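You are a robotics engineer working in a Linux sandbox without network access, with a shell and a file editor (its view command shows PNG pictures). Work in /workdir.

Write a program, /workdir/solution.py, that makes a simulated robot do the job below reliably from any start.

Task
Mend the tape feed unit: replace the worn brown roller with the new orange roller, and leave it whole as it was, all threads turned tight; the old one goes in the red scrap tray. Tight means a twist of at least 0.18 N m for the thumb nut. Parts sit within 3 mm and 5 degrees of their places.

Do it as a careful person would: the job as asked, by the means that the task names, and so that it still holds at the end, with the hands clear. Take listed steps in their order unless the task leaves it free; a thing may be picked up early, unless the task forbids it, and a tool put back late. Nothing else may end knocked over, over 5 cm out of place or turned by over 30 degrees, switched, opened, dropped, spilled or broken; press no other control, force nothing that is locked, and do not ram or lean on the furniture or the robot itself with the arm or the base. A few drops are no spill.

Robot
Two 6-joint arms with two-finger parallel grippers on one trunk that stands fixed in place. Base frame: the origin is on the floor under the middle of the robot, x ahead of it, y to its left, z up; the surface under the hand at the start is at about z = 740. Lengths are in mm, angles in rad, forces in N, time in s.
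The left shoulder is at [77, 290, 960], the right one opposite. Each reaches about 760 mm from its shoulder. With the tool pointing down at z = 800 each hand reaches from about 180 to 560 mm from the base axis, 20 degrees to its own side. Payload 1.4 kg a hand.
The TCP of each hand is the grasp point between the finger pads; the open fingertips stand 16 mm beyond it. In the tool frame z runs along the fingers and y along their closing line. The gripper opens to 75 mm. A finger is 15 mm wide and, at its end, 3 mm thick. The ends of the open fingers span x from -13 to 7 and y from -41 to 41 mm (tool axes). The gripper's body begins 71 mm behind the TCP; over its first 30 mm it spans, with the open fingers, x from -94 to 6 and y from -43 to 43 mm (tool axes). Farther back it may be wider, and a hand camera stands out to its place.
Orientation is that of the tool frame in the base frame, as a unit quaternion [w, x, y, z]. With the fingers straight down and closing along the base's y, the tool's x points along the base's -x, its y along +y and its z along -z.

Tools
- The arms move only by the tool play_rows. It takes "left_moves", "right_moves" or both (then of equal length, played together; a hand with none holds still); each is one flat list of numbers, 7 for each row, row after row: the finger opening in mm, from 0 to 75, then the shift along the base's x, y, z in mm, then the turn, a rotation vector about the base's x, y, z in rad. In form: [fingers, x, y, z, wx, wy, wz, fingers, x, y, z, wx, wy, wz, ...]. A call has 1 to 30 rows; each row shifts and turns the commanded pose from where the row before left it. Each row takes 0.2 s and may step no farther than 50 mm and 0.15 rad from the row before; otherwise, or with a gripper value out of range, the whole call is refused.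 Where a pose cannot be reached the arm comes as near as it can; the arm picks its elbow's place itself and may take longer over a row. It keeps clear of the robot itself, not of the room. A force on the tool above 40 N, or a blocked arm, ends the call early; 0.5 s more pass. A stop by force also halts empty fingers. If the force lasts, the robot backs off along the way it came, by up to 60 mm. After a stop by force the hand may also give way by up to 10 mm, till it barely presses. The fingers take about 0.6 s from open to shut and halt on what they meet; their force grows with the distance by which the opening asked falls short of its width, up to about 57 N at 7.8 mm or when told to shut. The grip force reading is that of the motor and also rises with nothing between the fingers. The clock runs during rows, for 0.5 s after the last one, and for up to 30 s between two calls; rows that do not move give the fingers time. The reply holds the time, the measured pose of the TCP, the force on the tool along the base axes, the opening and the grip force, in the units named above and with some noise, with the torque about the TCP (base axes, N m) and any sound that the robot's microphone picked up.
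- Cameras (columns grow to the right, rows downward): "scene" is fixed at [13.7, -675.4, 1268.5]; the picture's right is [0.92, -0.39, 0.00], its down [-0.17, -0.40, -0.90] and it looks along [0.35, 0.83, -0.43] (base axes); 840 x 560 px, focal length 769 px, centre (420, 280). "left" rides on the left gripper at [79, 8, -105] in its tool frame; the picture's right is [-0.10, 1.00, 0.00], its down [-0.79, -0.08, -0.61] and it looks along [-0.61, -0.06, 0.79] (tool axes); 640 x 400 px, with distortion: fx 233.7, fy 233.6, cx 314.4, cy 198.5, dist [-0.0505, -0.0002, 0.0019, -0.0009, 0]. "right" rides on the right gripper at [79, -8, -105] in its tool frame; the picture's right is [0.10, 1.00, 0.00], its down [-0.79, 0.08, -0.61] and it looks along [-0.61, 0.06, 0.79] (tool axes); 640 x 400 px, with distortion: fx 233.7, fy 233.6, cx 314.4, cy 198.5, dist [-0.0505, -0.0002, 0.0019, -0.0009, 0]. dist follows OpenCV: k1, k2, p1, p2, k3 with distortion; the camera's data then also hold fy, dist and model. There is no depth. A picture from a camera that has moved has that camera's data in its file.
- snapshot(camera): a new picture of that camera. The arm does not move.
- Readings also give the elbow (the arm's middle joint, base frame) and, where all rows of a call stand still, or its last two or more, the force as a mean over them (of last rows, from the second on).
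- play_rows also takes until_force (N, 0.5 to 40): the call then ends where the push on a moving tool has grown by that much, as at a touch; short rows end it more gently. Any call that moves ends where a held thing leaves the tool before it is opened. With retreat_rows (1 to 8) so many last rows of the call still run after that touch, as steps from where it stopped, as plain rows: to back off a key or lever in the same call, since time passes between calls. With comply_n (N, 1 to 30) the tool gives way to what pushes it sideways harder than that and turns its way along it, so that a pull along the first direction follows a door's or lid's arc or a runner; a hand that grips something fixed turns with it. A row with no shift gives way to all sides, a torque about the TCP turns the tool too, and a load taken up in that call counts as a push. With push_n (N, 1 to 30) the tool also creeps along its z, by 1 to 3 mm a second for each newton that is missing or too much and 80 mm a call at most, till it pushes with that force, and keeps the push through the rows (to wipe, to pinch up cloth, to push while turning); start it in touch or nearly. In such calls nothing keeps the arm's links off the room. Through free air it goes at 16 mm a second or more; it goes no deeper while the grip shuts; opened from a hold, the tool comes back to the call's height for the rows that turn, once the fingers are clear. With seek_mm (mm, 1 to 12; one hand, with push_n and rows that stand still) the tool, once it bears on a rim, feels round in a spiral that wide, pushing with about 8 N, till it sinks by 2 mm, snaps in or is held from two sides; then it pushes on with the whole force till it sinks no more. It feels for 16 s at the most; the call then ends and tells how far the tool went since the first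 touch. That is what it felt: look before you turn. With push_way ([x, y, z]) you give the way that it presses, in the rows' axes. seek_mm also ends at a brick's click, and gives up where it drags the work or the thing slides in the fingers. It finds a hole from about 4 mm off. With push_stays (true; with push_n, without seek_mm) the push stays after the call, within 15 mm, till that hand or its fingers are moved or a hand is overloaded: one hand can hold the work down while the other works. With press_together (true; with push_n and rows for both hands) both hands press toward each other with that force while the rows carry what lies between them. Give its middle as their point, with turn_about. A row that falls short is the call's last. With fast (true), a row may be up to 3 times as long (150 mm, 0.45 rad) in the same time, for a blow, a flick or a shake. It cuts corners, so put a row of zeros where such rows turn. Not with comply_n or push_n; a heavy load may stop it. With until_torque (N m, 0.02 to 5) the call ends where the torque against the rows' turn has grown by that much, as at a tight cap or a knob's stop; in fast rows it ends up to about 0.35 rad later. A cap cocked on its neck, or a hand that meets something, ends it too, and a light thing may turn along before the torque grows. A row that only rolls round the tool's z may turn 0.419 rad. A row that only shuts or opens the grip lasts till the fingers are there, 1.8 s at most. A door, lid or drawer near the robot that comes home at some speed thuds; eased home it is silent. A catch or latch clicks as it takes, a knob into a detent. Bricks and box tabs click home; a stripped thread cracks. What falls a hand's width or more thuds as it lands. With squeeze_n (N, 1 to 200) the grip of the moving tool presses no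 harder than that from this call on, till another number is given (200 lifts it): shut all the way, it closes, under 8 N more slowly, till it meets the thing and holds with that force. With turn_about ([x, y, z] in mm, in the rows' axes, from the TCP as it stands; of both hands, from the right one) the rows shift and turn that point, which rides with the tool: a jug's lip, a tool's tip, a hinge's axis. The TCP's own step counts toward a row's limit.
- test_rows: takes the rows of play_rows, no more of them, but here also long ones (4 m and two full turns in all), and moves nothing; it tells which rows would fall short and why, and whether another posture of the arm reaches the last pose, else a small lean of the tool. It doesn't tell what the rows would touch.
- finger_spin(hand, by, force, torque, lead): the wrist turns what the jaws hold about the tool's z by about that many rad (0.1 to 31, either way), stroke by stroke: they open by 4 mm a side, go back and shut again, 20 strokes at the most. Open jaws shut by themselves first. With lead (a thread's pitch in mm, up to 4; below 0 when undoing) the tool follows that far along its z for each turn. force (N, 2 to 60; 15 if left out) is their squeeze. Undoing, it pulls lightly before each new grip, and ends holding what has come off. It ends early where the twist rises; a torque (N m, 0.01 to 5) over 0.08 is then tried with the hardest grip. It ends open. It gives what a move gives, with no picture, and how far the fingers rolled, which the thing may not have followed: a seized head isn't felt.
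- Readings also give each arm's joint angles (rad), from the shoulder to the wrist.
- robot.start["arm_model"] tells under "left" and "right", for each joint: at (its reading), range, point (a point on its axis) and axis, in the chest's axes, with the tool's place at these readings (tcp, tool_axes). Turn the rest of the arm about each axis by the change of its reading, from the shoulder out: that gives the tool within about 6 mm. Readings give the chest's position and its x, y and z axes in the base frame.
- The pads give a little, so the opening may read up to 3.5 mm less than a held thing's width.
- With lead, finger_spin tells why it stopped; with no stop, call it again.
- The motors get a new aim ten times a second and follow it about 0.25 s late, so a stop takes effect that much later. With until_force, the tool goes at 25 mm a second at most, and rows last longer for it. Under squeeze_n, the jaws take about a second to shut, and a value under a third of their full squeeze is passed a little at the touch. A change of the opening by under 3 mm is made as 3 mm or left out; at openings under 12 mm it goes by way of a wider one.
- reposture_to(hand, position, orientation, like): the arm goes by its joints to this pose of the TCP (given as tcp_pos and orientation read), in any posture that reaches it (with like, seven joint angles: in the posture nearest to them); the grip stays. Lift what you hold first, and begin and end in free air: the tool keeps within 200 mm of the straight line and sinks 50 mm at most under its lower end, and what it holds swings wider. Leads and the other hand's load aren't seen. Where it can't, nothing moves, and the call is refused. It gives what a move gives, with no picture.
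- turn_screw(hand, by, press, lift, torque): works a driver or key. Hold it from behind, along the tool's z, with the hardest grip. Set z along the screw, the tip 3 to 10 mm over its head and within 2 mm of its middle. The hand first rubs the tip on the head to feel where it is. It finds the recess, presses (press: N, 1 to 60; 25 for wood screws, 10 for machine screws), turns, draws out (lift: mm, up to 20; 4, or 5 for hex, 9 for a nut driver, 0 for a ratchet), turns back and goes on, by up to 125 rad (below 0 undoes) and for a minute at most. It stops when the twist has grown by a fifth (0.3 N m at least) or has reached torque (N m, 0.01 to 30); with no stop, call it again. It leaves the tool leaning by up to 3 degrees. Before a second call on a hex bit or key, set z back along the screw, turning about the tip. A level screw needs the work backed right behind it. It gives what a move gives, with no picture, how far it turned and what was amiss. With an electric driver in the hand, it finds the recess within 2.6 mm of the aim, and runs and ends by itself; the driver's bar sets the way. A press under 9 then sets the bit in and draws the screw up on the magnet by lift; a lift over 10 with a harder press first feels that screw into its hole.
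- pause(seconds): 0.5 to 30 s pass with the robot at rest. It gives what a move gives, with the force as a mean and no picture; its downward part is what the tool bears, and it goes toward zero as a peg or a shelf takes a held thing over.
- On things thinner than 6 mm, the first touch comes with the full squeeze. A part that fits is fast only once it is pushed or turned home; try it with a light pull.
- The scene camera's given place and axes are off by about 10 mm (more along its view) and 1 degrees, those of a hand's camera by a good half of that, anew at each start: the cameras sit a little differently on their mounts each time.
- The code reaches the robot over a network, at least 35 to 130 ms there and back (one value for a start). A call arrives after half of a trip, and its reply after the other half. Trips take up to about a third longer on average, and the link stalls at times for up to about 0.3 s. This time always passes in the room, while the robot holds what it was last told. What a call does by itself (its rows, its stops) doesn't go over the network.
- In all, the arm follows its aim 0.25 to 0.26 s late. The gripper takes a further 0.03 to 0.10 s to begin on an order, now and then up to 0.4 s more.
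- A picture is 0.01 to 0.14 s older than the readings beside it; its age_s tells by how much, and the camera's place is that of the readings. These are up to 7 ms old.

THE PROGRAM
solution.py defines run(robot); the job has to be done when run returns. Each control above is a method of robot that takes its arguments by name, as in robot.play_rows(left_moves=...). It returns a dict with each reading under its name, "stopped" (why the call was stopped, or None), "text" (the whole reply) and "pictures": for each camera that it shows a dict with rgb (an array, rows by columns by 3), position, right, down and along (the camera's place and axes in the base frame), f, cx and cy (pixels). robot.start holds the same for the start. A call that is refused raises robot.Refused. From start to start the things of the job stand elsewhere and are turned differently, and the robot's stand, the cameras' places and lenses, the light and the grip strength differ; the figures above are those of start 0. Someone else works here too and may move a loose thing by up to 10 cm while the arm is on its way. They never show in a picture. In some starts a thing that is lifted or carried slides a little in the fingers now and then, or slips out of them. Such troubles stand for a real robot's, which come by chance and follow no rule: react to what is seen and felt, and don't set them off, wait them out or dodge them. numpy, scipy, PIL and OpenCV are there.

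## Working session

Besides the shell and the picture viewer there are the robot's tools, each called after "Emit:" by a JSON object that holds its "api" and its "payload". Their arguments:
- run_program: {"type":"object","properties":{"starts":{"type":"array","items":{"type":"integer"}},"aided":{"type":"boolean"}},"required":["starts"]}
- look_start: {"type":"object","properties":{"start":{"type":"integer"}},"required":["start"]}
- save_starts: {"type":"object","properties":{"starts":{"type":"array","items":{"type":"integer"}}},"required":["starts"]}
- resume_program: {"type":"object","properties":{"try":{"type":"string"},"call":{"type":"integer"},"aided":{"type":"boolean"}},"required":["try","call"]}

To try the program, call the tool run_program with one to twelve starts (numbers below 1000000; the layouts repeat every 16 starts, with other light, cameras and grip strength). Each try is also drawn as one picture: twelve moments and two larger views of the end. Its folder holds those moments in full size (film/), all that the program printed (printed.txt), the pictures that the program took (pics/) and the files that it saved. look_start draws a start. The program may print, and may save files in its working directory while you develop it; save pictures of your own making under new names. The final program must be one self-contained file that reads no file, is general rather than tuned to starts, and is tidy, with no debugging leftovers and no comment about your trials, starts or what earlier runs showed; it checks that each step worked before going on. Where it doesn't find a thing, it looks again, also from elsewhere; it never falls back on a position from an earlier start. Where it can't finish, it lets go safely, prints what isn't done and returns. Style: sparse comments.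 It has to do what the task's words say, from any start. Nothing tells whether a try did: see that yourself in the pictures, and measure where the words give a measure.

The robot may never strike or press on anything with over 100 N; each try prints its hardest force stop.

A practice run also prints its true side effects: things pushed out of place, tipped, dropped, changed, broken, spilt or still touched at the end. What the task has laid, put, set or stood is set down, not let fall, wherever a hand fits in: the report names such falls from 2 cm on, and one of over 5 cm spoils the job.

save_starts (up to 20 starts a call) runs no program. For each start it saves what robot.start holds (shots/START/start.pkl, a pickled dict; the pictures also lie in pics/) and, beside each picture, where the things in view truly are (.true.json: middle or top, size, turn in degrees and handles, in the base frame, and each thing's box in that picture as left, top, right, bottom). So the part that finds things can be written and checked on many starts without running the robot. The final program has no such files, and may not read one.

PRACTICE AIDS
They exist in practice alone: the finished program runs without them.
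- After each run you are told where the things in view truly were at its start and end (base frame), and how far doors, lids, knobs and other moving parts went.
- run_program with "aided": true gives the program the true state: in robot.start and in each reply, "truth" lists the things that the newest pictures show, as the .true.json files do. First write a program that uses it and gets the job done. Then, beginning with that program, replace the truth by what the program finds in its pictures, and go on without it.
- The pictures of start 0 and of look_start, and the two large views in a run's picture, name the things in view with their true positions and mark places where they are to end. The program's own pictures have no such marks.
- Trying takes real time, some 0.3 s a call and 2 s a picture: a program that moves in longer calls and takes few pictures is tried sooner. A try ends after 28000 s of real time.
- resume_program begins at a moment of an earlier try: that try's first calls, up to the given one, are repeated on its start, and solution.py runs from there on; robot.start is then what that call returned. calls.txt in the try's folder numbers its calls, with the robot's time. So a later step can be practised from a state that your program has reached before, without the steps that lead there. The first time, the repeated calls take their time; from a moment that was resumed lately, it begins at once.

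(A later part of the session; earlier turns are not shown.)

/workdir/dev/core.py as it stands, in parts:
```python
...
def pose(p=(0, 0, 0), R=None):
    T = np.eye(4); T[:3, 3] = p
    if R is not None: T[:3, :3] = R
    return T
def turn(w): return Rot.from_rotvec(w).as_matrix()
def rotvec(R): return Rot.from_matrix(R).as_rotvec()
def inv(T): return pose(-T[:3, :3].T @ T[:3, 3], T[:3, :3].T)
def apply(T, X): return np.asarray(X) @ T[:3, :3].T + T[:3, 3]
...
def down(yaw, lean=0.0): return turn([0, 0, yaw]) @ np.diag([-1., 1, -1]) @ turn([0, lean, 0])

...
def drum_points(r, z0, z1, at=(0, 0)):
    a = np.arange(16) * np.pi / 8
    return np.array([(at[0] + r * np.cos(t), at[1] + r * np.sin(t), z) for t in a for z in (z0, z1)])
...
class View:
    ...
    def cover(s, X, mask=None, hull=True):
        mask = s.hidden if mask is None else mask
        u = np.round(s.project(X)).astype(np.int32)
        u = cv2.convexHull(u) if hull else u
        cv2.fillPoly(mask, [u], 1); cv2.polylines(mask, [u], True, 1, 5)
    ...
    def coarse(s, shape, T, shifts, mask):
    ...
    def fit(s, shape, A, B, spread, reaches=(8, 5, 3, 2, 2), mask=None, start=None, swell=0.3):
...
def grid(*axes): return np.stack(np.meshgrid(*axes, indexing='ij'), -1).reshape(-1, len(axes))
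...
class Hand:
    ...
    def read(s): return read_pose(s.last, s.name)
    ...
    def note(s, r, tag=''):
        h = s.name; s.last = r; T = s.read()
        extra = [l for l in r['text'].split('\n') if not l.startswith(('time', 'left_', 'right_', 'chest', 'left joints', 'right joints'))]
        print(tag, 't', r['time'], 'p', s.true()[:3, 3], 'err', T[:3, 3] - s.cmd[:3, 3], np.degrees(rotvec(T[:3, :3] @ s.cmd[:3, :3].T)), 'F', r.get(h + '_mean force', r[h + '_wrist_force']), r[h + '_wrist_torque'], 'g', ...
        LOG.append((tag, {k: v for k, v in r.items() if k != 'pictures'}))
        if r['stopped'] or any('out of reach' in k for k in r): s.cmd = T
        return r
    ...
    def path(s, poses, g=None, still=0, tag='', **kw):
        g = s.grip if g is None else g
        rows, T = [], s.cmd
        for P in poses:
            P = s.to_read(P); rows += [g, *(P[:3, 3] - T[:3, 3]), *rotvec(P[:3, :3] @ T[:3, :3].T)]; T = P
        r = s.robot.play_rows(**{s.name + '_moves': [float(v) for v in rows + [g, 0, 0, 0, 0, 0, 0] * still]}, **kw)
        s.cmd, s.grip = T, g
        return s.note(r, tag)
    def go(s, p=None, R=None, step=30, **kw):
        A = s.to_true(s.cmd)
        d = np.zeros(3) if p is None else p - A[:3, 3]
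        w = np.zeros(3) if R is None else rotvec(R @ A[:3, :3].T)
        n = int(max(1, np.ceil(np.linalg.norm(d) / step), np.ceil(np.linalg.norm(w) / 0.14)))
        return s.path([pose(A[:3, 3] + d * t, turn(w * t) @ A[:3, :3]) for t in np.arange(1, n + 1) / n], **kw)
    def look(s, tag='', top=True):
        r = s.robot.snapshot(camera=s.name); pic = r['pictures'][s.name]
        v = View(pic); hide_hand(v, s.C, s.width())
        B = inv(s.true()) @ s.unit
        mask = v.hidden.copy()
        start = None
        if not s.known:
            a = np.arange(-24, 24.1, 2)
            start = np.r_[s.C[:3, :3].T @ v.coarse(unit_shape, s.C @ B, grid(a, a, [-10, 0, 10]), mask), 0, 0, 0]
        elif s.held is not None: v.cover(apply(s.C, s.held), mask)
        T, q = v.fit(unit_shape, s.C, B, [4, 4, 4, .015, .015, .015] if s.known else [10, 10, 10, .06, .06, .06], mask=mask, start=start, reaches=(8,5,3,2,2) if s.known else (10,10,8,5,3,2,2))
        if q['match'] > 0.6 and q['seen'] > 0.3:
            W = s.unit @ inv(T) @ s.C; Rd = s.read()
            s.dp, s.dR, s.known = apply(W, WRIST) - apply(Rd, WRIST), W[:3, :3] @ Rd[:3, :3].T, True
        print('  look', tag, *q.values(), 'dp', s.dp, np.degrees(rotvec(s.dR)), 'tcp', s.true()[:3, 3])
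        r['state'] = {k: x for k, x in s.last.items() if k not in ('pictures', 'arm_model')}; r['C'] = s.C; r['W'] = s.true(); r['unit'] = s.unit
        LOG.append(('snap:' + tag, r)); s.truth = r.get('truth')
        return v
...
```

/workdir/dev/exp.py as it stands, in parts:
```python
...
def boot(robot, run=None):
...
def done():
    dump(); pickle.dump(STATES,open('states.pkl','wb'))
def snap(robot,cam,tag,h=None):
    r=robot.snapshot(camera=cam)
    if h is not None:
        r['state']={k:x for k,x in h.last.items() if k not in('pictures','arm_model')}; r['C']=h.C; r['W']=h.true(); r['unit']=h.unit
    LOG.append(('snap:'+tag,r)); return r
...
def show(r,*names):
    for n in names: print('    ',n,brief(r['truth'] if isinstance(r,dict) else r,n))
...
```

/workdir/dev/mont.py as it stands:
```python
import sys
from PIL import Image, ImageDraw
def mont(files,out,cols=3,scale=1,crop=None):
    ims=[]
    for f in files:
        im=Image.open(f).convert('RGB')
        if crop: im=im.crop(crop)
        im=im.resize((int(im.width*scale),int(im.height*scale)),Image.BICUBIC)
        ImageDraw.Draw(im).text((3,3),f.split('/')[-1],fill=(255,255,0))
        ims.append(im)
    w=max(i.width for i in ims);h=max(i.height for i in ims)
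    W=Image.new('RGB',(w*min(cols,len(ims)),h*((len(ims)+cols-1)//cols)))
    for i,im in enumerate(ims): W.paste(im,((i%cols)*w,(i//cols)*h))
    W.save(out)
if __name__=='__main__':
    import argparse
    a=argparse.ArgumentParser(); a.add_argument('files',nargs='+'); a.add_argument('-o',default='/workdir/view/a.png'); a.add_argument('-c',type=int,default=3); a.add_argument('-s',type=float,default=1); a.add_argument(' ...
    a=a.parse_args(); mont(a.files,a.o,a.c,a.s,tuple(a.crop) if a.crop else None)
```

View /workdir/view/a.png

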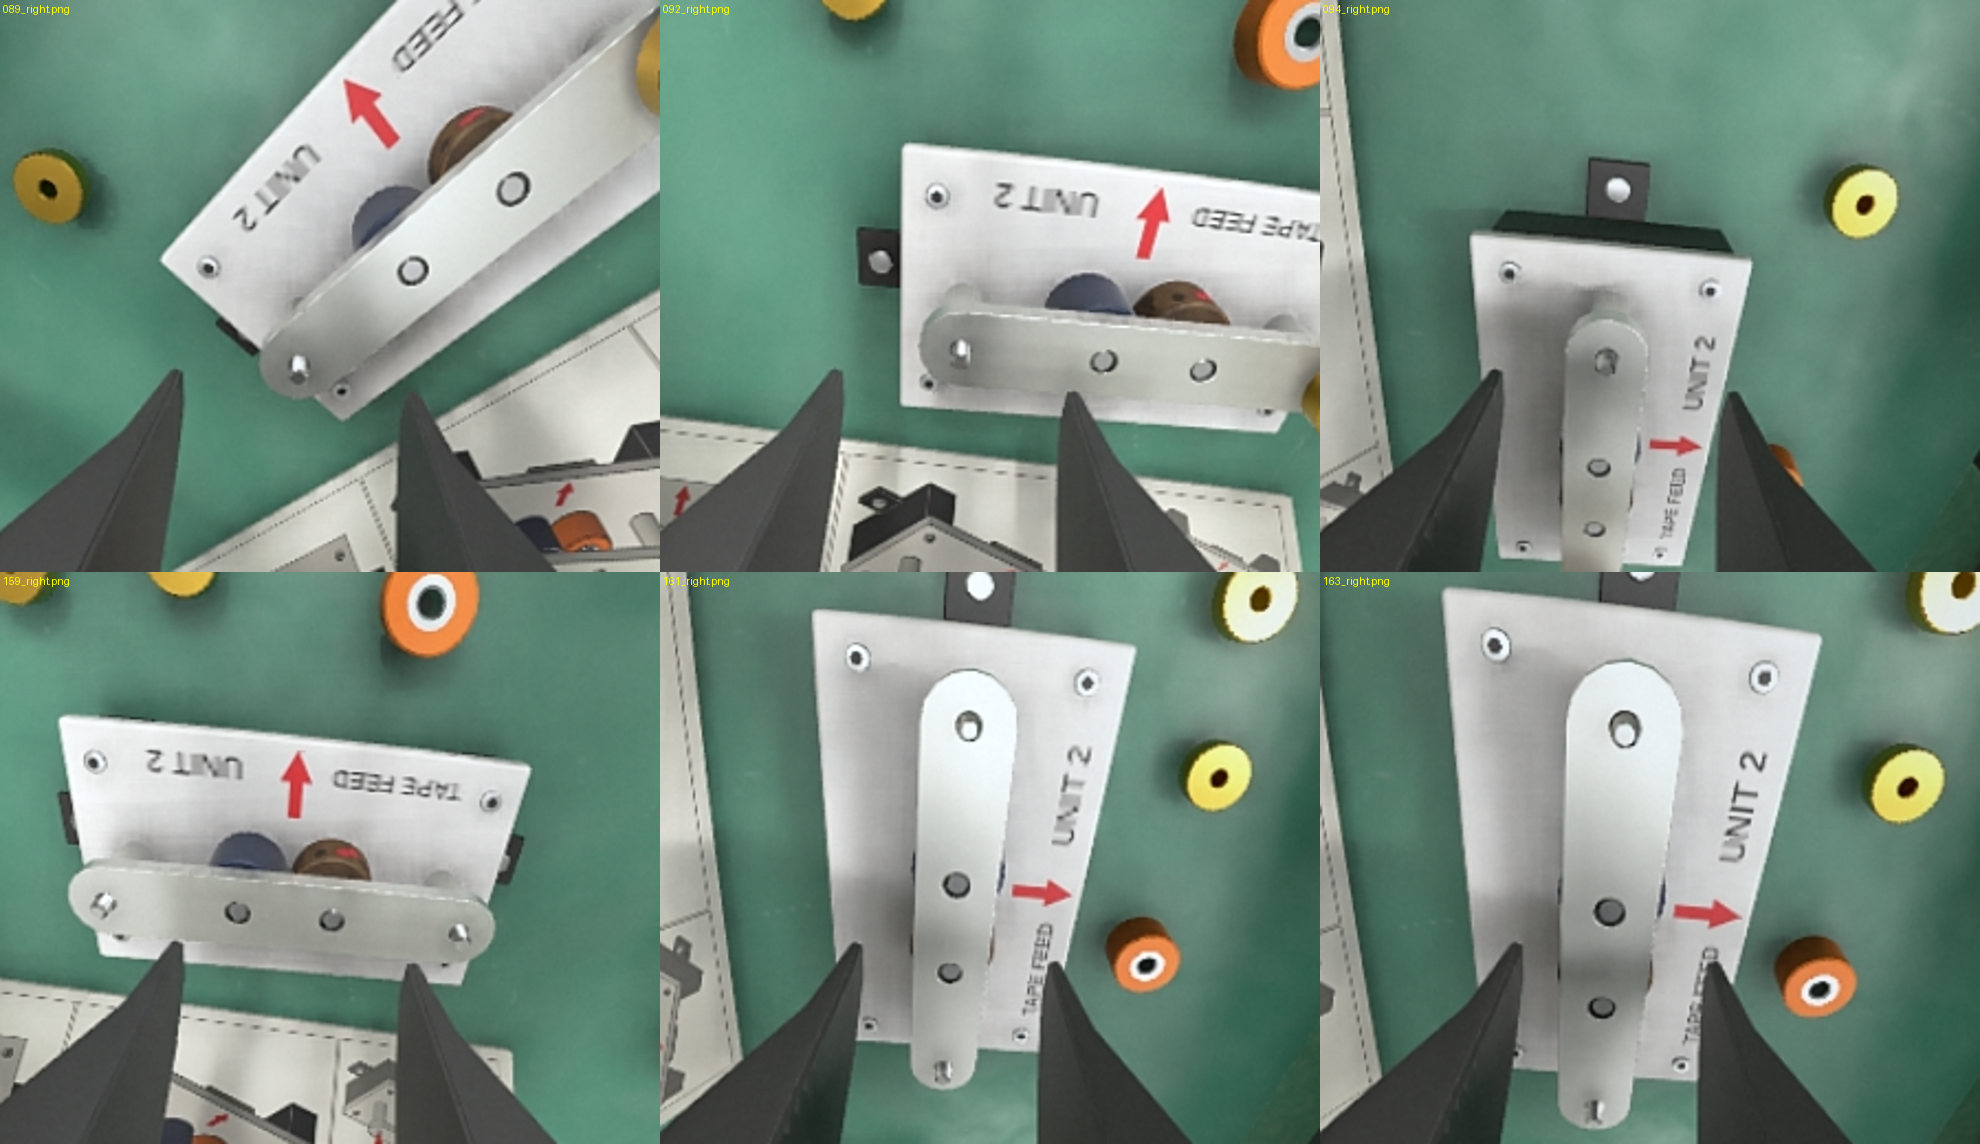

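View /workdir/view/b.png

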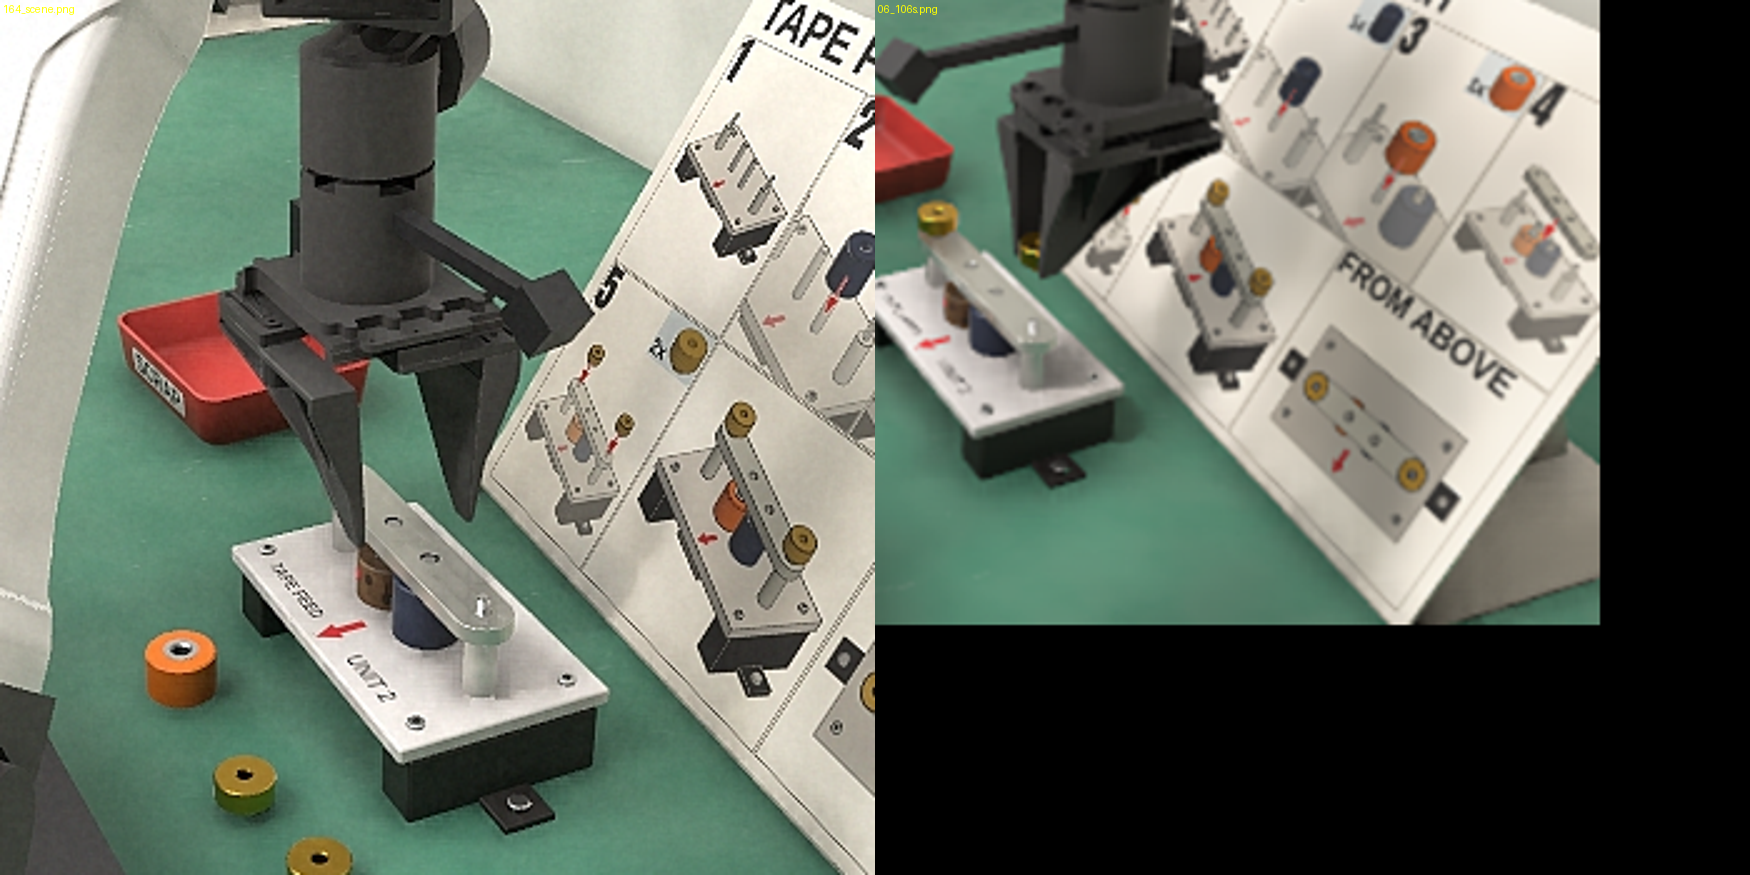

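```bash
cd /workdir && tail -4 runs/009_start0/calls.txt && python3 - <<'EOF'
import re
s=open('dev/core.py').read()
s=s.replace("""if not l.startswith(('time', 'left_', 'right_', 'chest', 'left joints', 'right joints'))]""","""if not l.startswith(('time', 'left_', 'right_', 'chest', 'left joints', 'right joints', 'stop'))]""")
s=s.replace("""        return s.path([pose(A[:3, 3] + d * t, turn(w * t) @ A[:3, :3]) for t in np.arange(1, n + 1) / n], **kw)
""","""        r = s.path([pose(A[:3, 3] + d * t, turn(w * t) @ A[:3, :3]) for t in np.arange(1, n + 1) / n], **kw)
        if gain and not r['stopped']:
            T = s.read(); s.cmd = pose(s.cmd[:3, 3] + gain * (T[:3, 3] - s.cmd[:3, 3]), turn(gain * rotvec(T[:3, :3] @ s.cmd[:3, :3].T)) @ s.cmd[:3, :3])
        return r
""").replace("def go(s, p=None, R=None, step=30, **kw):","def go(s, p=None, R=None, step=30, gain=0, **kw):")
open('dev/core.py','w').write(s)
EOF
cat > solution.py <<'EOF'
import sys; sys.path.insert(0,'/workdir/dev')
from exp import *
def run(robot):
  try:
    L,R,U,M=boot(robot,'009_start0'); Y=down(rad(90)); P=lambda *p: apply(U,p)
    R.go(P(0,0,80),Y,gain=.7); R.go(P(0,-2,60),Y,gain=.5,g=40); R.look()
    R.go(P(0,-2,45.5),Y,step=5); R.look('pre')
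    R.go(g=0,squeeze_n=40,tag='shut'); R.look('bshut'); show(R.truth,'bearing bridge')
    R.go(P(0,-2,65),Y,step=3,still=2,tag='lift'); R.look('bheld'); show(R.truth,'bearing bridge')
    R.go(P(0,-2,85),Y,gain=.3); R.look('bheld'); show(R.truth,'bearing bridge')
    R.go(P(0,-215,85),Y,gain=.3); R.go(P(0,-215,-10),Y,gain=.3); R.look('bheld'); show(R.truth,'bearing bridge')
    R.go(P(0,-215,-27),Y,until_force=5,step=5,tag='touch')
    R.go(g=45,tag='open'); R.look('bparked'); show(R.truth,'bearing bridge')
    R.go(P(0,-215,40),Y,gain=.8); R.look('bparked'); show(R.truth,'bearing bridge')
    R.go(P(0,-215,90),Y,gain=.5)
    for y in (0,45,90):
        R.go(P(0,0,85),down(rad(y)),g=60,gain=.3); R.look('bare')
    snap(robot,'scene','bare')
    R.go(P(0,16.5,60),Y,g=46,gain=.3); R.look('pre')
    R.go(P(0,16.5,21),Y,step=10); R.look('pre')
    R.go(g=0,squeeze_n=30,tag='shut'); R.look('wshut'); show(R.truth,'worn brown roller')
    R.go(P(0,16.5,65),Y,step=5,still=2,tag='lift'); R.look('wheld'); show(R.truth,'worn brown roller')
    R.go(P(0,16.5,100),Y,gain=.3); R.go(P(20,250,100),down(rad(60)),gain=.3); R.look('tray')
    R.go(P(40,280,20),down(rad(60)),gain=.3); R.look('tray'); show(R.truth,'worn brown roller')
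    R.go(P(40,280,-20),down(rad(60)),until_force=5,step=5,tag='touch');  R.go(g=45,tag='open'); R.look('tray'); show(R.truth,'worn brown roller')
    R.go(P(40,280,100),down(rad(60)),gain=.8); R.look('tray')
    for y in (90,0):
        R.go(P(0,16,75),down(rad(y)),g=60,gain=.3); R.look('axle')
    snap(robot,'scene','axle')
  finally: done()
EOF
```

```text
132 222.7 s snapshot
133 223.6 s play_rows
134 223.6 s snapshot
135 223.8 s snapshot
```

Emit:
{"api": "resume_program", "payload": {"try": "009_start0", "call": 133, "aided": true}}

```text
start 0: the program crashed; ended at 258 s after 41 calls; force stops 2, the hardest at 50 N; side effects: none; picture: runs/010_start0/film.png
truly, at the start (base frame, mm): blue pinch roller middle [367.0, -53.0, 794.0], turned -90.0 degrees; orange roller middle [273.0, 4.0, 751.0], turned 21.0 degrees; bearing bridge middle [367.0, -37.0, 814.0], turned -90.0 degrees; thumb nut middle [367.0, 25.0, 826.0], turned -90.0 degrees; thumb nut middle [367.0, -99.0, 826.0], turned -90.0 degrees; worn brown roller middle [367.0, -20.0, 791.0], turned -90.0 degrees; red scrap tray inside top [417.0, 263.0, 744.0], turned -87.0 degrees; red scrap tray middle [417.0, 263.0, 757.0], turned -87.0 degrees; leaflet middle [566.0, -110.0, 873.0], turned -94.0 degrees
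truly, at the end (base frame, mm): blue pinch roller middle [367.0, -53.0, 794.0], turned -100.0 degrees; orange roller middle [273.0, 4.0, 751.0], turned 21.0 degrees; bearing bridge middle [364.0, -241.0, 744.0], turned -90.0 degrees; thumb nut middle [267.0, -80.0, 748.0], turned 176.0 degrees; thumb nut middle [271.0, -141.0, 748.0], turned -170.0 degrees; worn brown roller middle [367.0, -20.0, 791.0], turned -80.0 degrees; red scrap tray inside top [417.0, 263.0, 744.0], turned -87.0 degrees; leaflet middle [566.0, -110.0, 873.0], turned -94.0 degrees; red scrap tray middle [417.0, 263.0, 757.0], turned -87.0 degrees
eld thing left the tool; the commanded pose is now the measured one 
  look wheld 0.38 0.67 0.07 [ 2.49  1.5   0.9   0.1  -0.27 -0.48  0.16] [2.37 1.   2.54 0.34 0.72 0.26 0.23] dp [  5.62   0.93 -11.49] [ 1.01  2.78 -2.14] tcp [365.68 -18.93 826.65]
     worn brown roller [([367.0, -20.0, 791.0], -80.0, 0)]
 t 255.8 p [365.56 -21.92 878.45] err [-1.44 -1.44 -1.58] [ 0.03  0.18 -0.11] F [0.4, 0.1, -2.7] [0.02, -0.06, -0.05] g 0.0 0.0  
 t 257.1 p [379.29  61.5  879.56] err [  -7.66 -150.8     0.49] [ 0.99 -1.98 20.42] F [-7.0, -8.9, -3.3] [0.33, -0.21, 0.03] g 0.0 0.0  ['right hand out of reach, approached as far as the arm can: row 3 (row 3: joint 4 at its end (1 is at the shoulder); short by 12.0 mm and 0.017 rad)']
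  look tray 0.54 0.39 0.25 [ 3.63  2.1   4.82 -0.27 -1.82  0.41 -0.01] [1.18 1.49 1.   0.76 0.61 0.23 0.24] dp [  5.62   0.93 -11.49] [ 1.01  2.78 -2.14] tcp [379.29  61.5  879.56]
 t 258.0 p [384.37  70.23 878.01] err [ -22.66 -172.     78.99] [ 2.34 -3.33 20.12] F [-6.1, -8.3, -2.5] [0.53, -0.39, 0.02] g 0.0 0.0  ['right hand out of reach, approached as far as the arm can: row 1 (row 1: joint 4 at its end (1 is at the shoulder); short by 26.0 mm and 0.052 rad)']
  look tray 0.3 0.36 0.16 [-4.13  4.8  -1.74 -0.47 -0.27 -0.16 -0.03] [1.4  1.58 3.05 0.67 0.74 0.29 0.25] dp [  5.62   0.93 -11.49] [ 1.01  2.78 -2.14] tcp [384.37  70.23 878.01]
     worn brown roller [([367.0, -20.0, 791.0], -80.0, 0)]
Traceback (most recent call last):
  File "solution.py", line 25, in run
    R.go(P(40,280,-20),down(rad(60)),until_force=5,step=5,tag='touch');  R.go(g=45,tag='open'); R.look('tray'); show(R.truth,'worn brown roller')
    ~~~~^^^^^^^^^^^^^^^^^^^^^^^^^^^^^^^^^^^^^^^^^^^^^^^^^^^^^^^^^^^^^^
  File "/workdir/dev/core.py", line 210, in go
    r = s.path([pose(A[:3, 3] + d * t, turn(w * t) @ A[:3, :3]) for t in np.arange(1, n + 1) / n], **kw)
  File "/workdir/dev/core.py", line 202, in path
    r = s.robot.play_rows(**{s.name + '_moves': [float(v) for v in rows + [g, 0, 0, 0, 0, 0, 0] * still]}, **kw)
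Refused: moves must be a list of 7 to 210 entries
```

```bash
cd /workdir; cat runs/010_start0/printed.txt | cut -c1-250 | head -64; ls runs/010_start0/pics/*.png | xargs -n1 basename | tr '\n' ' '
```

```text
resumed at 223.6 223.4
 t 224.2 p [363.7  -40.17 856.73] err [-3.28 -3.17 -3.28] [-0.27 -0.18 -0.42] F [0.0, -0.7, -2.9] [0.03, -0.06, -0.03] g 49.8 0.1  
 t 225.0 p [366.13 -38.69 842.68] err [-0.88  0.33  2.72] [ 0.37 -0.17 -0.25] F [-1.0, 0.0, 2.3] [-0.04, -0.01, -0.03] g 39.9 0.1  
  look  0.98 0.64 0.12 [ 0.72 -1.97  0.45 -0.33 -0.28  0.42 -0.35] [0.16 0.39 0.25 0.29 0.12 0.05 0.12] dp [ 7.17 -7.32 -3.68] [-2.03  2.23 -1.54] tcp [364.16 -37.97 843.12]
 t 226.5 p [366.55 -39.05 826.17] err [-0.44 -0.04  0.68] [-0.08 -0.2  -0.01] F [-3.9, -4.1, -0.1] [-0.07, -0.01, -0.05] g 39.9 0.1  
  look pre 0.97 0.64 0.12 [ 0.05  0.13 -0.13  0.26 -0.19  0.03 -0.49] [0.12 0.28 0.21 0.26 0.11 0.05 0.12] dp [ 7.88 -6.83 -3.96] [-2.23  2.49 -1.52] tcp [366.68 -39.   826.04]
shut t 228.5 p [366.18 -38.17 826.09] err [-0.94  0.76  0.68] [-0.34  0.2   0.32] F [-3.8, -3.75, 0.79] [0.06, -0.05, -0.01] g 25.7 33.5  
  look bshut 0.98 0.63 0.1 [-0.48  0.57 -0.04 -0.27  0.01 -0.18 -0.44] [0.16 0.36 0.26 0.33 0.17 0.05 0.13] dp [ 7.98 -7.34 -3.98] [-2.21  2.23 -1.7 ] tcp [366.75 -38.65 826.05]
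     bearing bridge [([367.0, -37.0, 814.0], -90.0, 0)]
lift t 231.0 p [366.46 -37.66 841.42] err [-0.53  1.33 -3.6 ] [-0.27  0.11  0.24] F [0.69, 0.82, -3.43] [0.01, -0.04, 0.04] g 25.7 33.9  
  look bheld 0.98 0.65 0.11 [-0.45  0.66 -1.22  0.3   0.03 -0.08 -0.41] [0.22 0.46 0.28 0.35 0.18 0.05 0.12] dp [ 9.38 -7.87 -5.18] [-2.18  2.53 -1.78] tcp [367.11 -38.12 840.2 ]
     bearing bridge [([367.0, -36.0, 828.0], -90.0, 0)]
 t 231.9 p [368.42 -37.83 861.17] err [ 1.42  1.15 -3.86] [-0.08  0.26  0.17] F [0.4, 0.2, -3.5] [0.0, -0.05, 0.0] g 25.7 33.4  
  look bheld 0.98 0.67 0.11 [ 0.78 -0.78  0.19 -0.15  0.03 -0.02 -0.28] [0.31 0.69 0.36 0.42 0.2  0.05 0.12] dp [ 8.27 -7.15 -4.96] [-2.15  2.38 -1.8 ] tcp [367.64 -37.05 861.36]
     bearing bridge [([369.0, -35.0, 849.0], -90.0, 0)]
 t 234.2 p [ 366.13 -250.83  864.4 ] err [-0.86  1.14 -0.65] [-0.29  0.34  0.15] F [4.3, 1.7, -1.6] [-0.07, 0.0, -0.05] g 25.7 33.6  
 t 235.6 p [ 367.43 -251.56  771.66] err [0.44 0.44 1.65] [-0.21 -0.06  0.14] F [-1.5, 0.6, 1.7] [-0.1, 0.01, -0.07] g 25.7 33.7  
  look bheld 0 0 9 [0. 0. 0. 0. 0. 0. 0.] dp [ 8.27 -7.15 -4.96] [-2.15  2.38 -1.8 ] tcp [ 367.43 -251.56  771.66]
     bearing bridge [([364.0, -242.0, 763.0], -90.0, 2)]
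touch t 237.1 p [ 367.54 -251.27  754.83] err [0.54 0.74 1.85] [-0.04 -0.22  0.06] F [-0.7, 0.1, 3.0] [-0.12, 0.09, -0.02] g 25.7 34.5  
open t 238.1 p [ 361.23 -251.75  754.71] err [-5.76  0.14  1.55] [-0.22  1.4  -0.15] F [-4.03, 1.89, 8.68] [-0.04, -0.14, 0.04] g 44.6 0.1  
  look bparked 0 0 9 [0. 0. 0. 0. 0. 0. 0.] dp [ 8.27 -7.15 -4.96] [-2.15  2.38 -1.8 ] tcp [ 361.23 -251.75  754.71]
     bearing bridge [([364.0, -241.0, 744.0], -90.0, 0)]
 t 239.4 p [ 364.95 -250.06  819.04] err [-2.06  1.94 -0.95] [0.28 0.11 0.08] F [-0.9, 0.8, -3.0] [0.02, -0.03, -0.01] g 44.9 0.1  
  look bparked 0.76 0.36 0.08 [14.74 -3.74 -9.64  0.34  3.15 -0.41 -0.84] [1.34 1.53 1.51 0.4  0.51 0.49 0.24] dp [  5.62   0.93 -11.49] [ 1.01  2.78 -2.14] tcp [ 361.23 -234.75  810.33]
     bearing bridge [([364.0, -241.0, 744.0], -90.0, 0)]
 t 240.7 p [ 367.38 -251.45  869.03] err [ 0.36  0.56 -0.98] [ 0.43 -0.05  0.22] F [-2.7, -1.1, -1.0] [0.07, 0.03, 0.02] g 44.9 0.1  
 t 243.7 p [368.59 -37.03 865.06] err [ 1.6  -0.04  0.05] [-0.04  0.14  0.5 ] F [-6.1, -5.9, -0.9] [0.08, 0.01, 0.04] g 59.7 0.0  
  look bare 0.41 0.96 0.12 [ 0.06 -8.29  5.97 -1.19  2.62  0.38 -0.24] [0.79 0.87 1.12 0.32 0.59 0.1  0.25] dp [  5.62   0.93 -11.49] [ 1.01  2.78 -2.14] tcp [368.59 -37.03 865.06]
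 t 245.6 p [368.08 -36.95 866.26] err [1.08 0.05 1.26] [-0.16 -0.08 -0.58] F [-5.2, -5.6, -0.4] [0.03, -0.05, -0.08] g 59.7 0.0  
  look bare 0.5 0.96 0.06 [ 3.08  3.34 10.43 -1.51 -1.55  0.16  0.15] [0.7  0.45 0.5  0.26 0.37 0.07 0.19] dp [  5.62   0.93 -11.49] [ 1.01  2.78 -2.14] tcp [368.08 -36.95 866.26]
 t 247.5 p [366.65 -38.33 863.83] err [-0.34 -1.34 -1.18] [-0.37  0.09 -0.2 ] F [5.5, 5.1, -0.4] [-0.02, 0.06, -0.08] g 59.7 0.0  
  look bare 0.36 0.82 0.12 [ 4.09  1.76  8.01 -1.41 -3.5   0.27 -0.6 ] [0.47 1.14 0.58 0.68 0.3  0.12 0.19] dp [  5.62   0.93 -11.49] [ 1.01  2.78 -2.14] tcp [366.65 -38.33 863.83]
 t 249.1 p [366.56 -20.76 840.49] err [-0.44 -0.24  0.52] [-0.22 -0.06  0.37] F [-3.3, -4.8, 0.1] [-0.03, 0.04, 0.04] g 45.9 0.0  
  look pre 0.32 0.53 0.06 [ 1.57  1.9   0.78 -0.16 -0.05 -0.57  0.01] [2.79 1.5  2.97 0.82 0.78 0.28 0.3 ] dp [  5.62   0.93 -11.49] [ 1.01  2.78 -2.14] tcp [366.56 -20.76 840.49]
 t 250.6 p [366.97 -20.96 802.2 ] err [-0.04 -0.44  1.22] [ 0.03 -0.14  0.21] F [-0.5, -0.7, 2.1] [-0.04, 0.02, 0.0] g 45.9 0.1  
  look pre 0.35 0.49 0.06 [-3.34 -1.69 -3.51 -0.26 -0.59 -0.44  0.03] [3.12 1.16 2.46 0.48 0.74 0.33 0.3 ] dp [  5.62   0.93 -11.49] [ 1.01  2.78 -2.14] tcp [366.97 -20.96 802.2 ]
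shut t 252.3 p [363.24 -22.46 802.11] err [-3.74 -2.04  1.02] [-0.54  0.9  -0.22] F [-1.05, -0.6, 1.85] [0.01, 0.14, 0.04] g 24.8 28.2  
  look wshut 0.31 0.5 0.05 [-0.01 -0.35  0.13  0.02 -0.22 -0.58  0.01] [4.   1.53 3.74 0.85 0.8  0.32 0.3 ] dp [  5.62   0.93 -11.49] [ 1.01  2.78 -2.14] tcp [363.24 -22.46 802.11]
     worn brown roller [([367.0, -20.0, 791.0], -84.0, 0)]
lift t 254.7 p [365.68 -18.93 826.65] err [ -1.34   1.56 -18.38] [ 0.28  0.11 -0.03] F [0.4, 0.5, 0.1] [-0.02, 0.01, 0.01] g 0.0 0.0 stopped in row 6 (right hand): the held thing left the tool; the commanded pose is now the measured one 
  look wheld 0.38 0.67 0.07 [ 2.49  1.5   0.9   0.1  -0.27 -0.48  0.16] [2.37 1.   2.54 0.34 0.72 0.26 0.23] dp [  5.62   0.93 -11.49] [ 1.01  2.78 -2.14] tcp [365.68 -18.93 826.65]
     worn brown roller [([367.0, -20.0, 791.0], -80.0, 0)]
 t 255.8 p [365.56 -21.92 878.45] err [-1.44 -1.44 -1.58] [ 0.03  0.18 -0.11] F [0.4, 0.1, -2.7] [0.02, -0.06, -0.05] g 0.0 0.0  
 t 257.1 p [379.29  61.5  879.56] err [  -7.66 -150.8     0.49] [ 0.99 -1.98 20.42] F [-7.0, -8.9, -3.3] [0.33, -0.21, 0.03] g 0.0 0.0  ['right hand out of reach, approached as far as the arm can: row 3 (row 3: joint 4 at its end (1 is at the shoulde
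  look tray 0.54 0.39 0.25 [ 3.63  2.1   4.82 -0.27 -1.82  0.41 -0.01] [1.18 1.49 1.   0.76 0.61 0.23 0.24] dp [  5.62   0.93 -11.49] [ 1.01  2.78 -2.14] tcp [379.29  61.5  879.56]
 t 258.0 p [384.37  70.23 878.01] err [ -22.66 -172.     78.99] [ 2.34 -3.33 20.12] F [-6.1, -8.3, -2.5] [0.53, -0.39, 0.02] g 0.0 0.0  ['right hand out of reach, approached as far as the arm can: row 1 (row 1: joint 4 at its end (1 is at the shoulde
  look tray 0.3 0.36 0.16 [-4.13  4.8  -1.74 -0.47 -0.27 -0.16 -0.03] [1.4  1.58 3.05 0.67 0.74 0.29 0.25] dp [  5.62   0.93 -11.49] [ 1.01  2.78 -2.14] tcp [384.37  70.23 878.01]
     worn brown roller [([367.0, -20.0, 791.0], -80.0, 0)]
Traceback (most recent call last):
  File "solution.py", line 25, in run
    R.go(P(40,280,-20),down(rad(60)),until_force=5,step=5,tag='touch');  R.go(g=45,tag='open'); R.look('tray'); show(R.truth,'worn brown roller')
    ~~~~^^^^^^^^^^^^^^^^^^^^^^^^^^^^^^^^^^^^^^^^^^^^^^^^^^^^^^^^^^^^^^
  File "/workdir/dev/core.py", line 210, in go
    r = s.path([pose(A[:3, 3] + d * t, turn(w * t) @ A[:3, :3]) for t in np.arange(1, n + 1) / n], **kw)
  File "/workdir/dev/core.py", line 202, in path
    r = s.robot.play_rows(**{s.name + '_moves': [float(v) for v in rows + [g, 0, 0, 0, 0, 0, 0] * still]}, **kw)
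167_right.png 169_right.png 171_right.png 173_right.png 175_right.png 178_right.png 182_right.png 184_right.png 187_right.png 189_right.png 191_right.png 192_scene.png 194_right.png 196_right.png 198_right.png 200_right.png 203_right.png 205_right.png 
```

View /workdir/runs/010_start0/film.png

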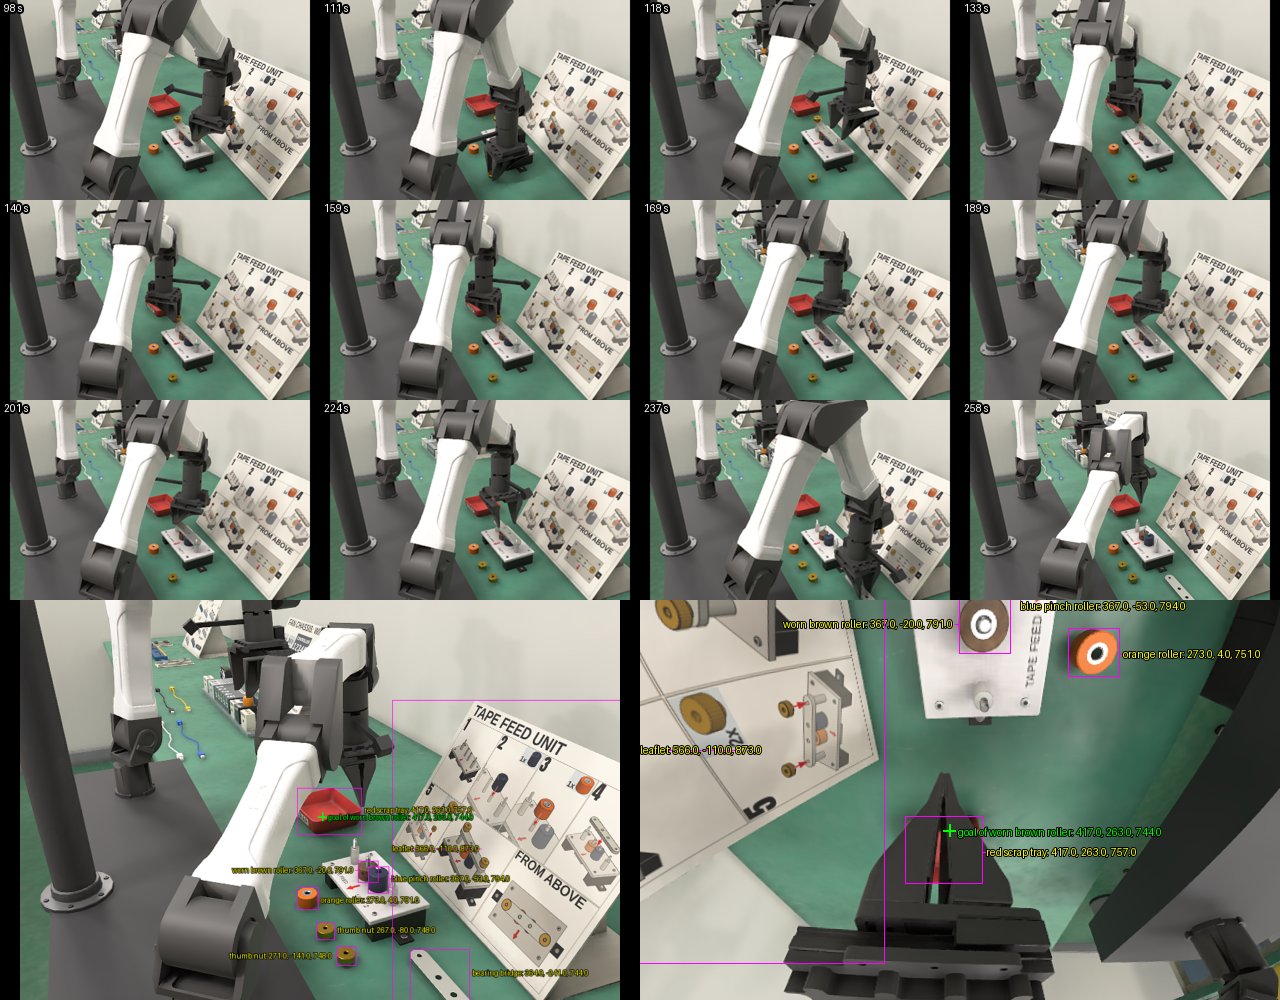

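```bash
cd /workdir && P=runs/010_start0/pics; python3 dev/mont.py $P/175_right.png $P/178_right.png $P/184_right.png $P/187_right.png $P/189_right.png $P/191_right.png -c 3 -s 2.2 --crop 170 0 470 260; cat runs/010_start0/calls.txt | tail -42 | head -24
```

```text
132 222.6 s snapshot
133 223.4 s play_rows
134 224.2 s play_rows
135 225.0 s play_rows
136 225.1 s snapshot
137 226.5 s play_rows
138 226.8 s snapshot
139 228.5 s play_rows
140 228.6 s snapshot
141 231.0 s play_rows
142 231.1 s snapshot
143 231.9 s play_rows
144 232.0 s snapshot
145 234.2 s play_rows
146 235.6 s play_rows
147 235.7 s snapshot
148 237.1 s play_rows
149 238.1 s play_rows
150 238.2 s snapshot
151 239.4 s play_rows
152 239.5 s snapshot
153 240.7 s play_rows
154 243.7 s play_rows
155 243.8 s snapshot
```

View /workdir/view/a.png

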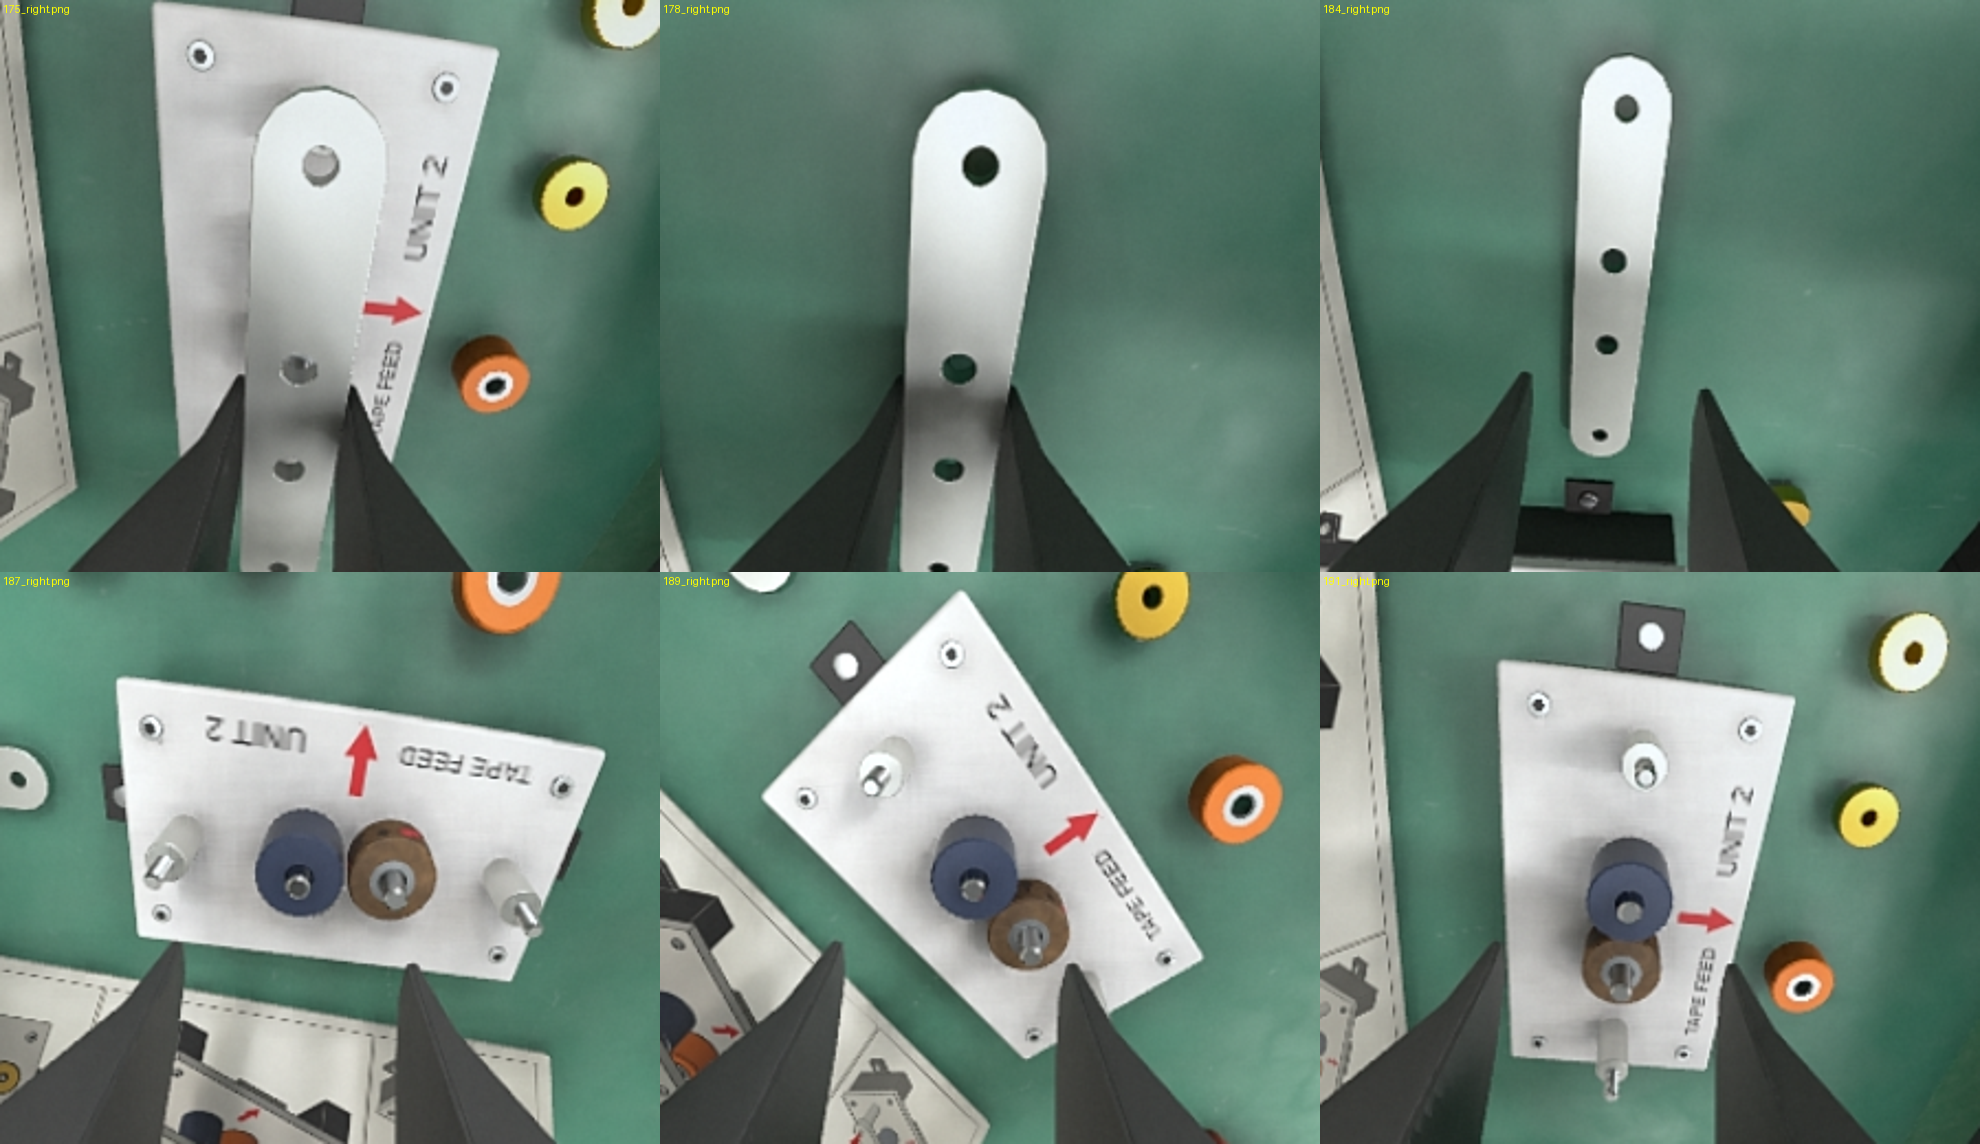

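```bash
cd /workdir && python3 - <<'EOF'
s=open('dev/core.py').read()
a=s.index("        start = None\n        if not s.known:"); b=s.index("            W = s.unit @ inv(T) @ s.C")
s=s[:a]+"""        if s.held is not None: v.cover(apply(s.C, s.held), mask)
        T, q = v.fit(unit_shape, s.C, B, [4, 4, 4, .015, .015, .015], mask=mask)
        if q['match'] < 0.85 or not s.known:
            a = np.arange(-24, 24.1, 2)
            start = np.r_[s.C[:3, :3].T @ v.coarse(unit_shape, s.C @ B, grid(a, a, [-10, 0, 10]), mask), 0, 0, 0]
            T, q = v.fit(unit_shape, s.C, B, [10, 10, 10, .06, .06, .06], mask=mask, start=start, reaches=(10,10,8,5,3,2,2))
        if q['match'] > 0.85 and q['seen'] > 0.45:
"""+s[b:]
open('dev/core.py','w').write(s)
EOF
cat > solution.py <<'EOF'
import sys; sys.path.insert(0,'/workdir/dev')
from exp import *
def run(robot):
  try:
    L,R,U,M=boot(robot,'010_start0'); Y=down(rad(-90)); P=lambda *p: apply(U,p)
    R.go(P(0,-215,100),gain=.5); R.go(np.array([300,-400,950.]),down(0),gain=.3)
    L.go(P(0,100,120),Y,gain=.3); L.go(P(0,16.5,90),Y,g=48,gain=.3); L.look('pre')
    L.go(P(0,16.5,55),Y,gain=.3); L.look('pre')
    L.go(P(0,16.5,21),Y,step=10); L.look('pre')
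    L.go(g=0,squeeze_n=30,tag='shut'); L.look('wshut'); show(L.truth,'worn brown roller')
    L.go(P(0,16.5,70),Y,step=5,still=2,tag='lift'); L.look('wheld'); show(L.truth,'worn brown roller')
    L.go(P(0,16.5,100),Y,gain=.3); L.go(P(45,300,80),down(rad(-30)),gain=.3); L.look('tray')
    L.go(P(45,300,10),gain=.3); L.look('tray'); show(L.truth,'worn brown roller')
    L.go(P(45,300,-22),until_force=5,step=5,tag='touch');  L.go(g=45,tag='open'); L.look('tray'); show(L.truth,'worn brown roller')
    L.go(P(45,300,80),gain=.8); L.look('tray')
    for y in (0,-90):
        L.go(P(0,16,80),down(rad(y)),g=60,gain=.3); L.look('axle')
    snap(robot,'scene','axle')
    o=np.array([273,4,740.])
    L.go(o+[0,0,100],Y,g=54,gain=.3); L.look('opre'); L.go(o+[0,0,55],Y,gain=.3); L.look('opre')
    L.go(o+[0,0,21],Y,step=10); L.look('opre')
    L.go(g=0,squeeze_n=30,tag='shut'); L.look('oshut'); show(L.truth,'orange roller')
    L.go(o+[0,0,120],Y,gain=.3); L.look('oheld'); show(L.truth,'orange roller')
    L.held=drum_points(18,-2,23)
    L.go(P(0,16.5,80),Y,gain=.3); L.look('oheld'); show(L.truth,'orange roller')
    L.go(P(0,16.5,65),Y,gain=.3); L.look('oheld'); show(L.truth,'orange roller')
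  finally: done()
EOF
```

```text
(no output)
```

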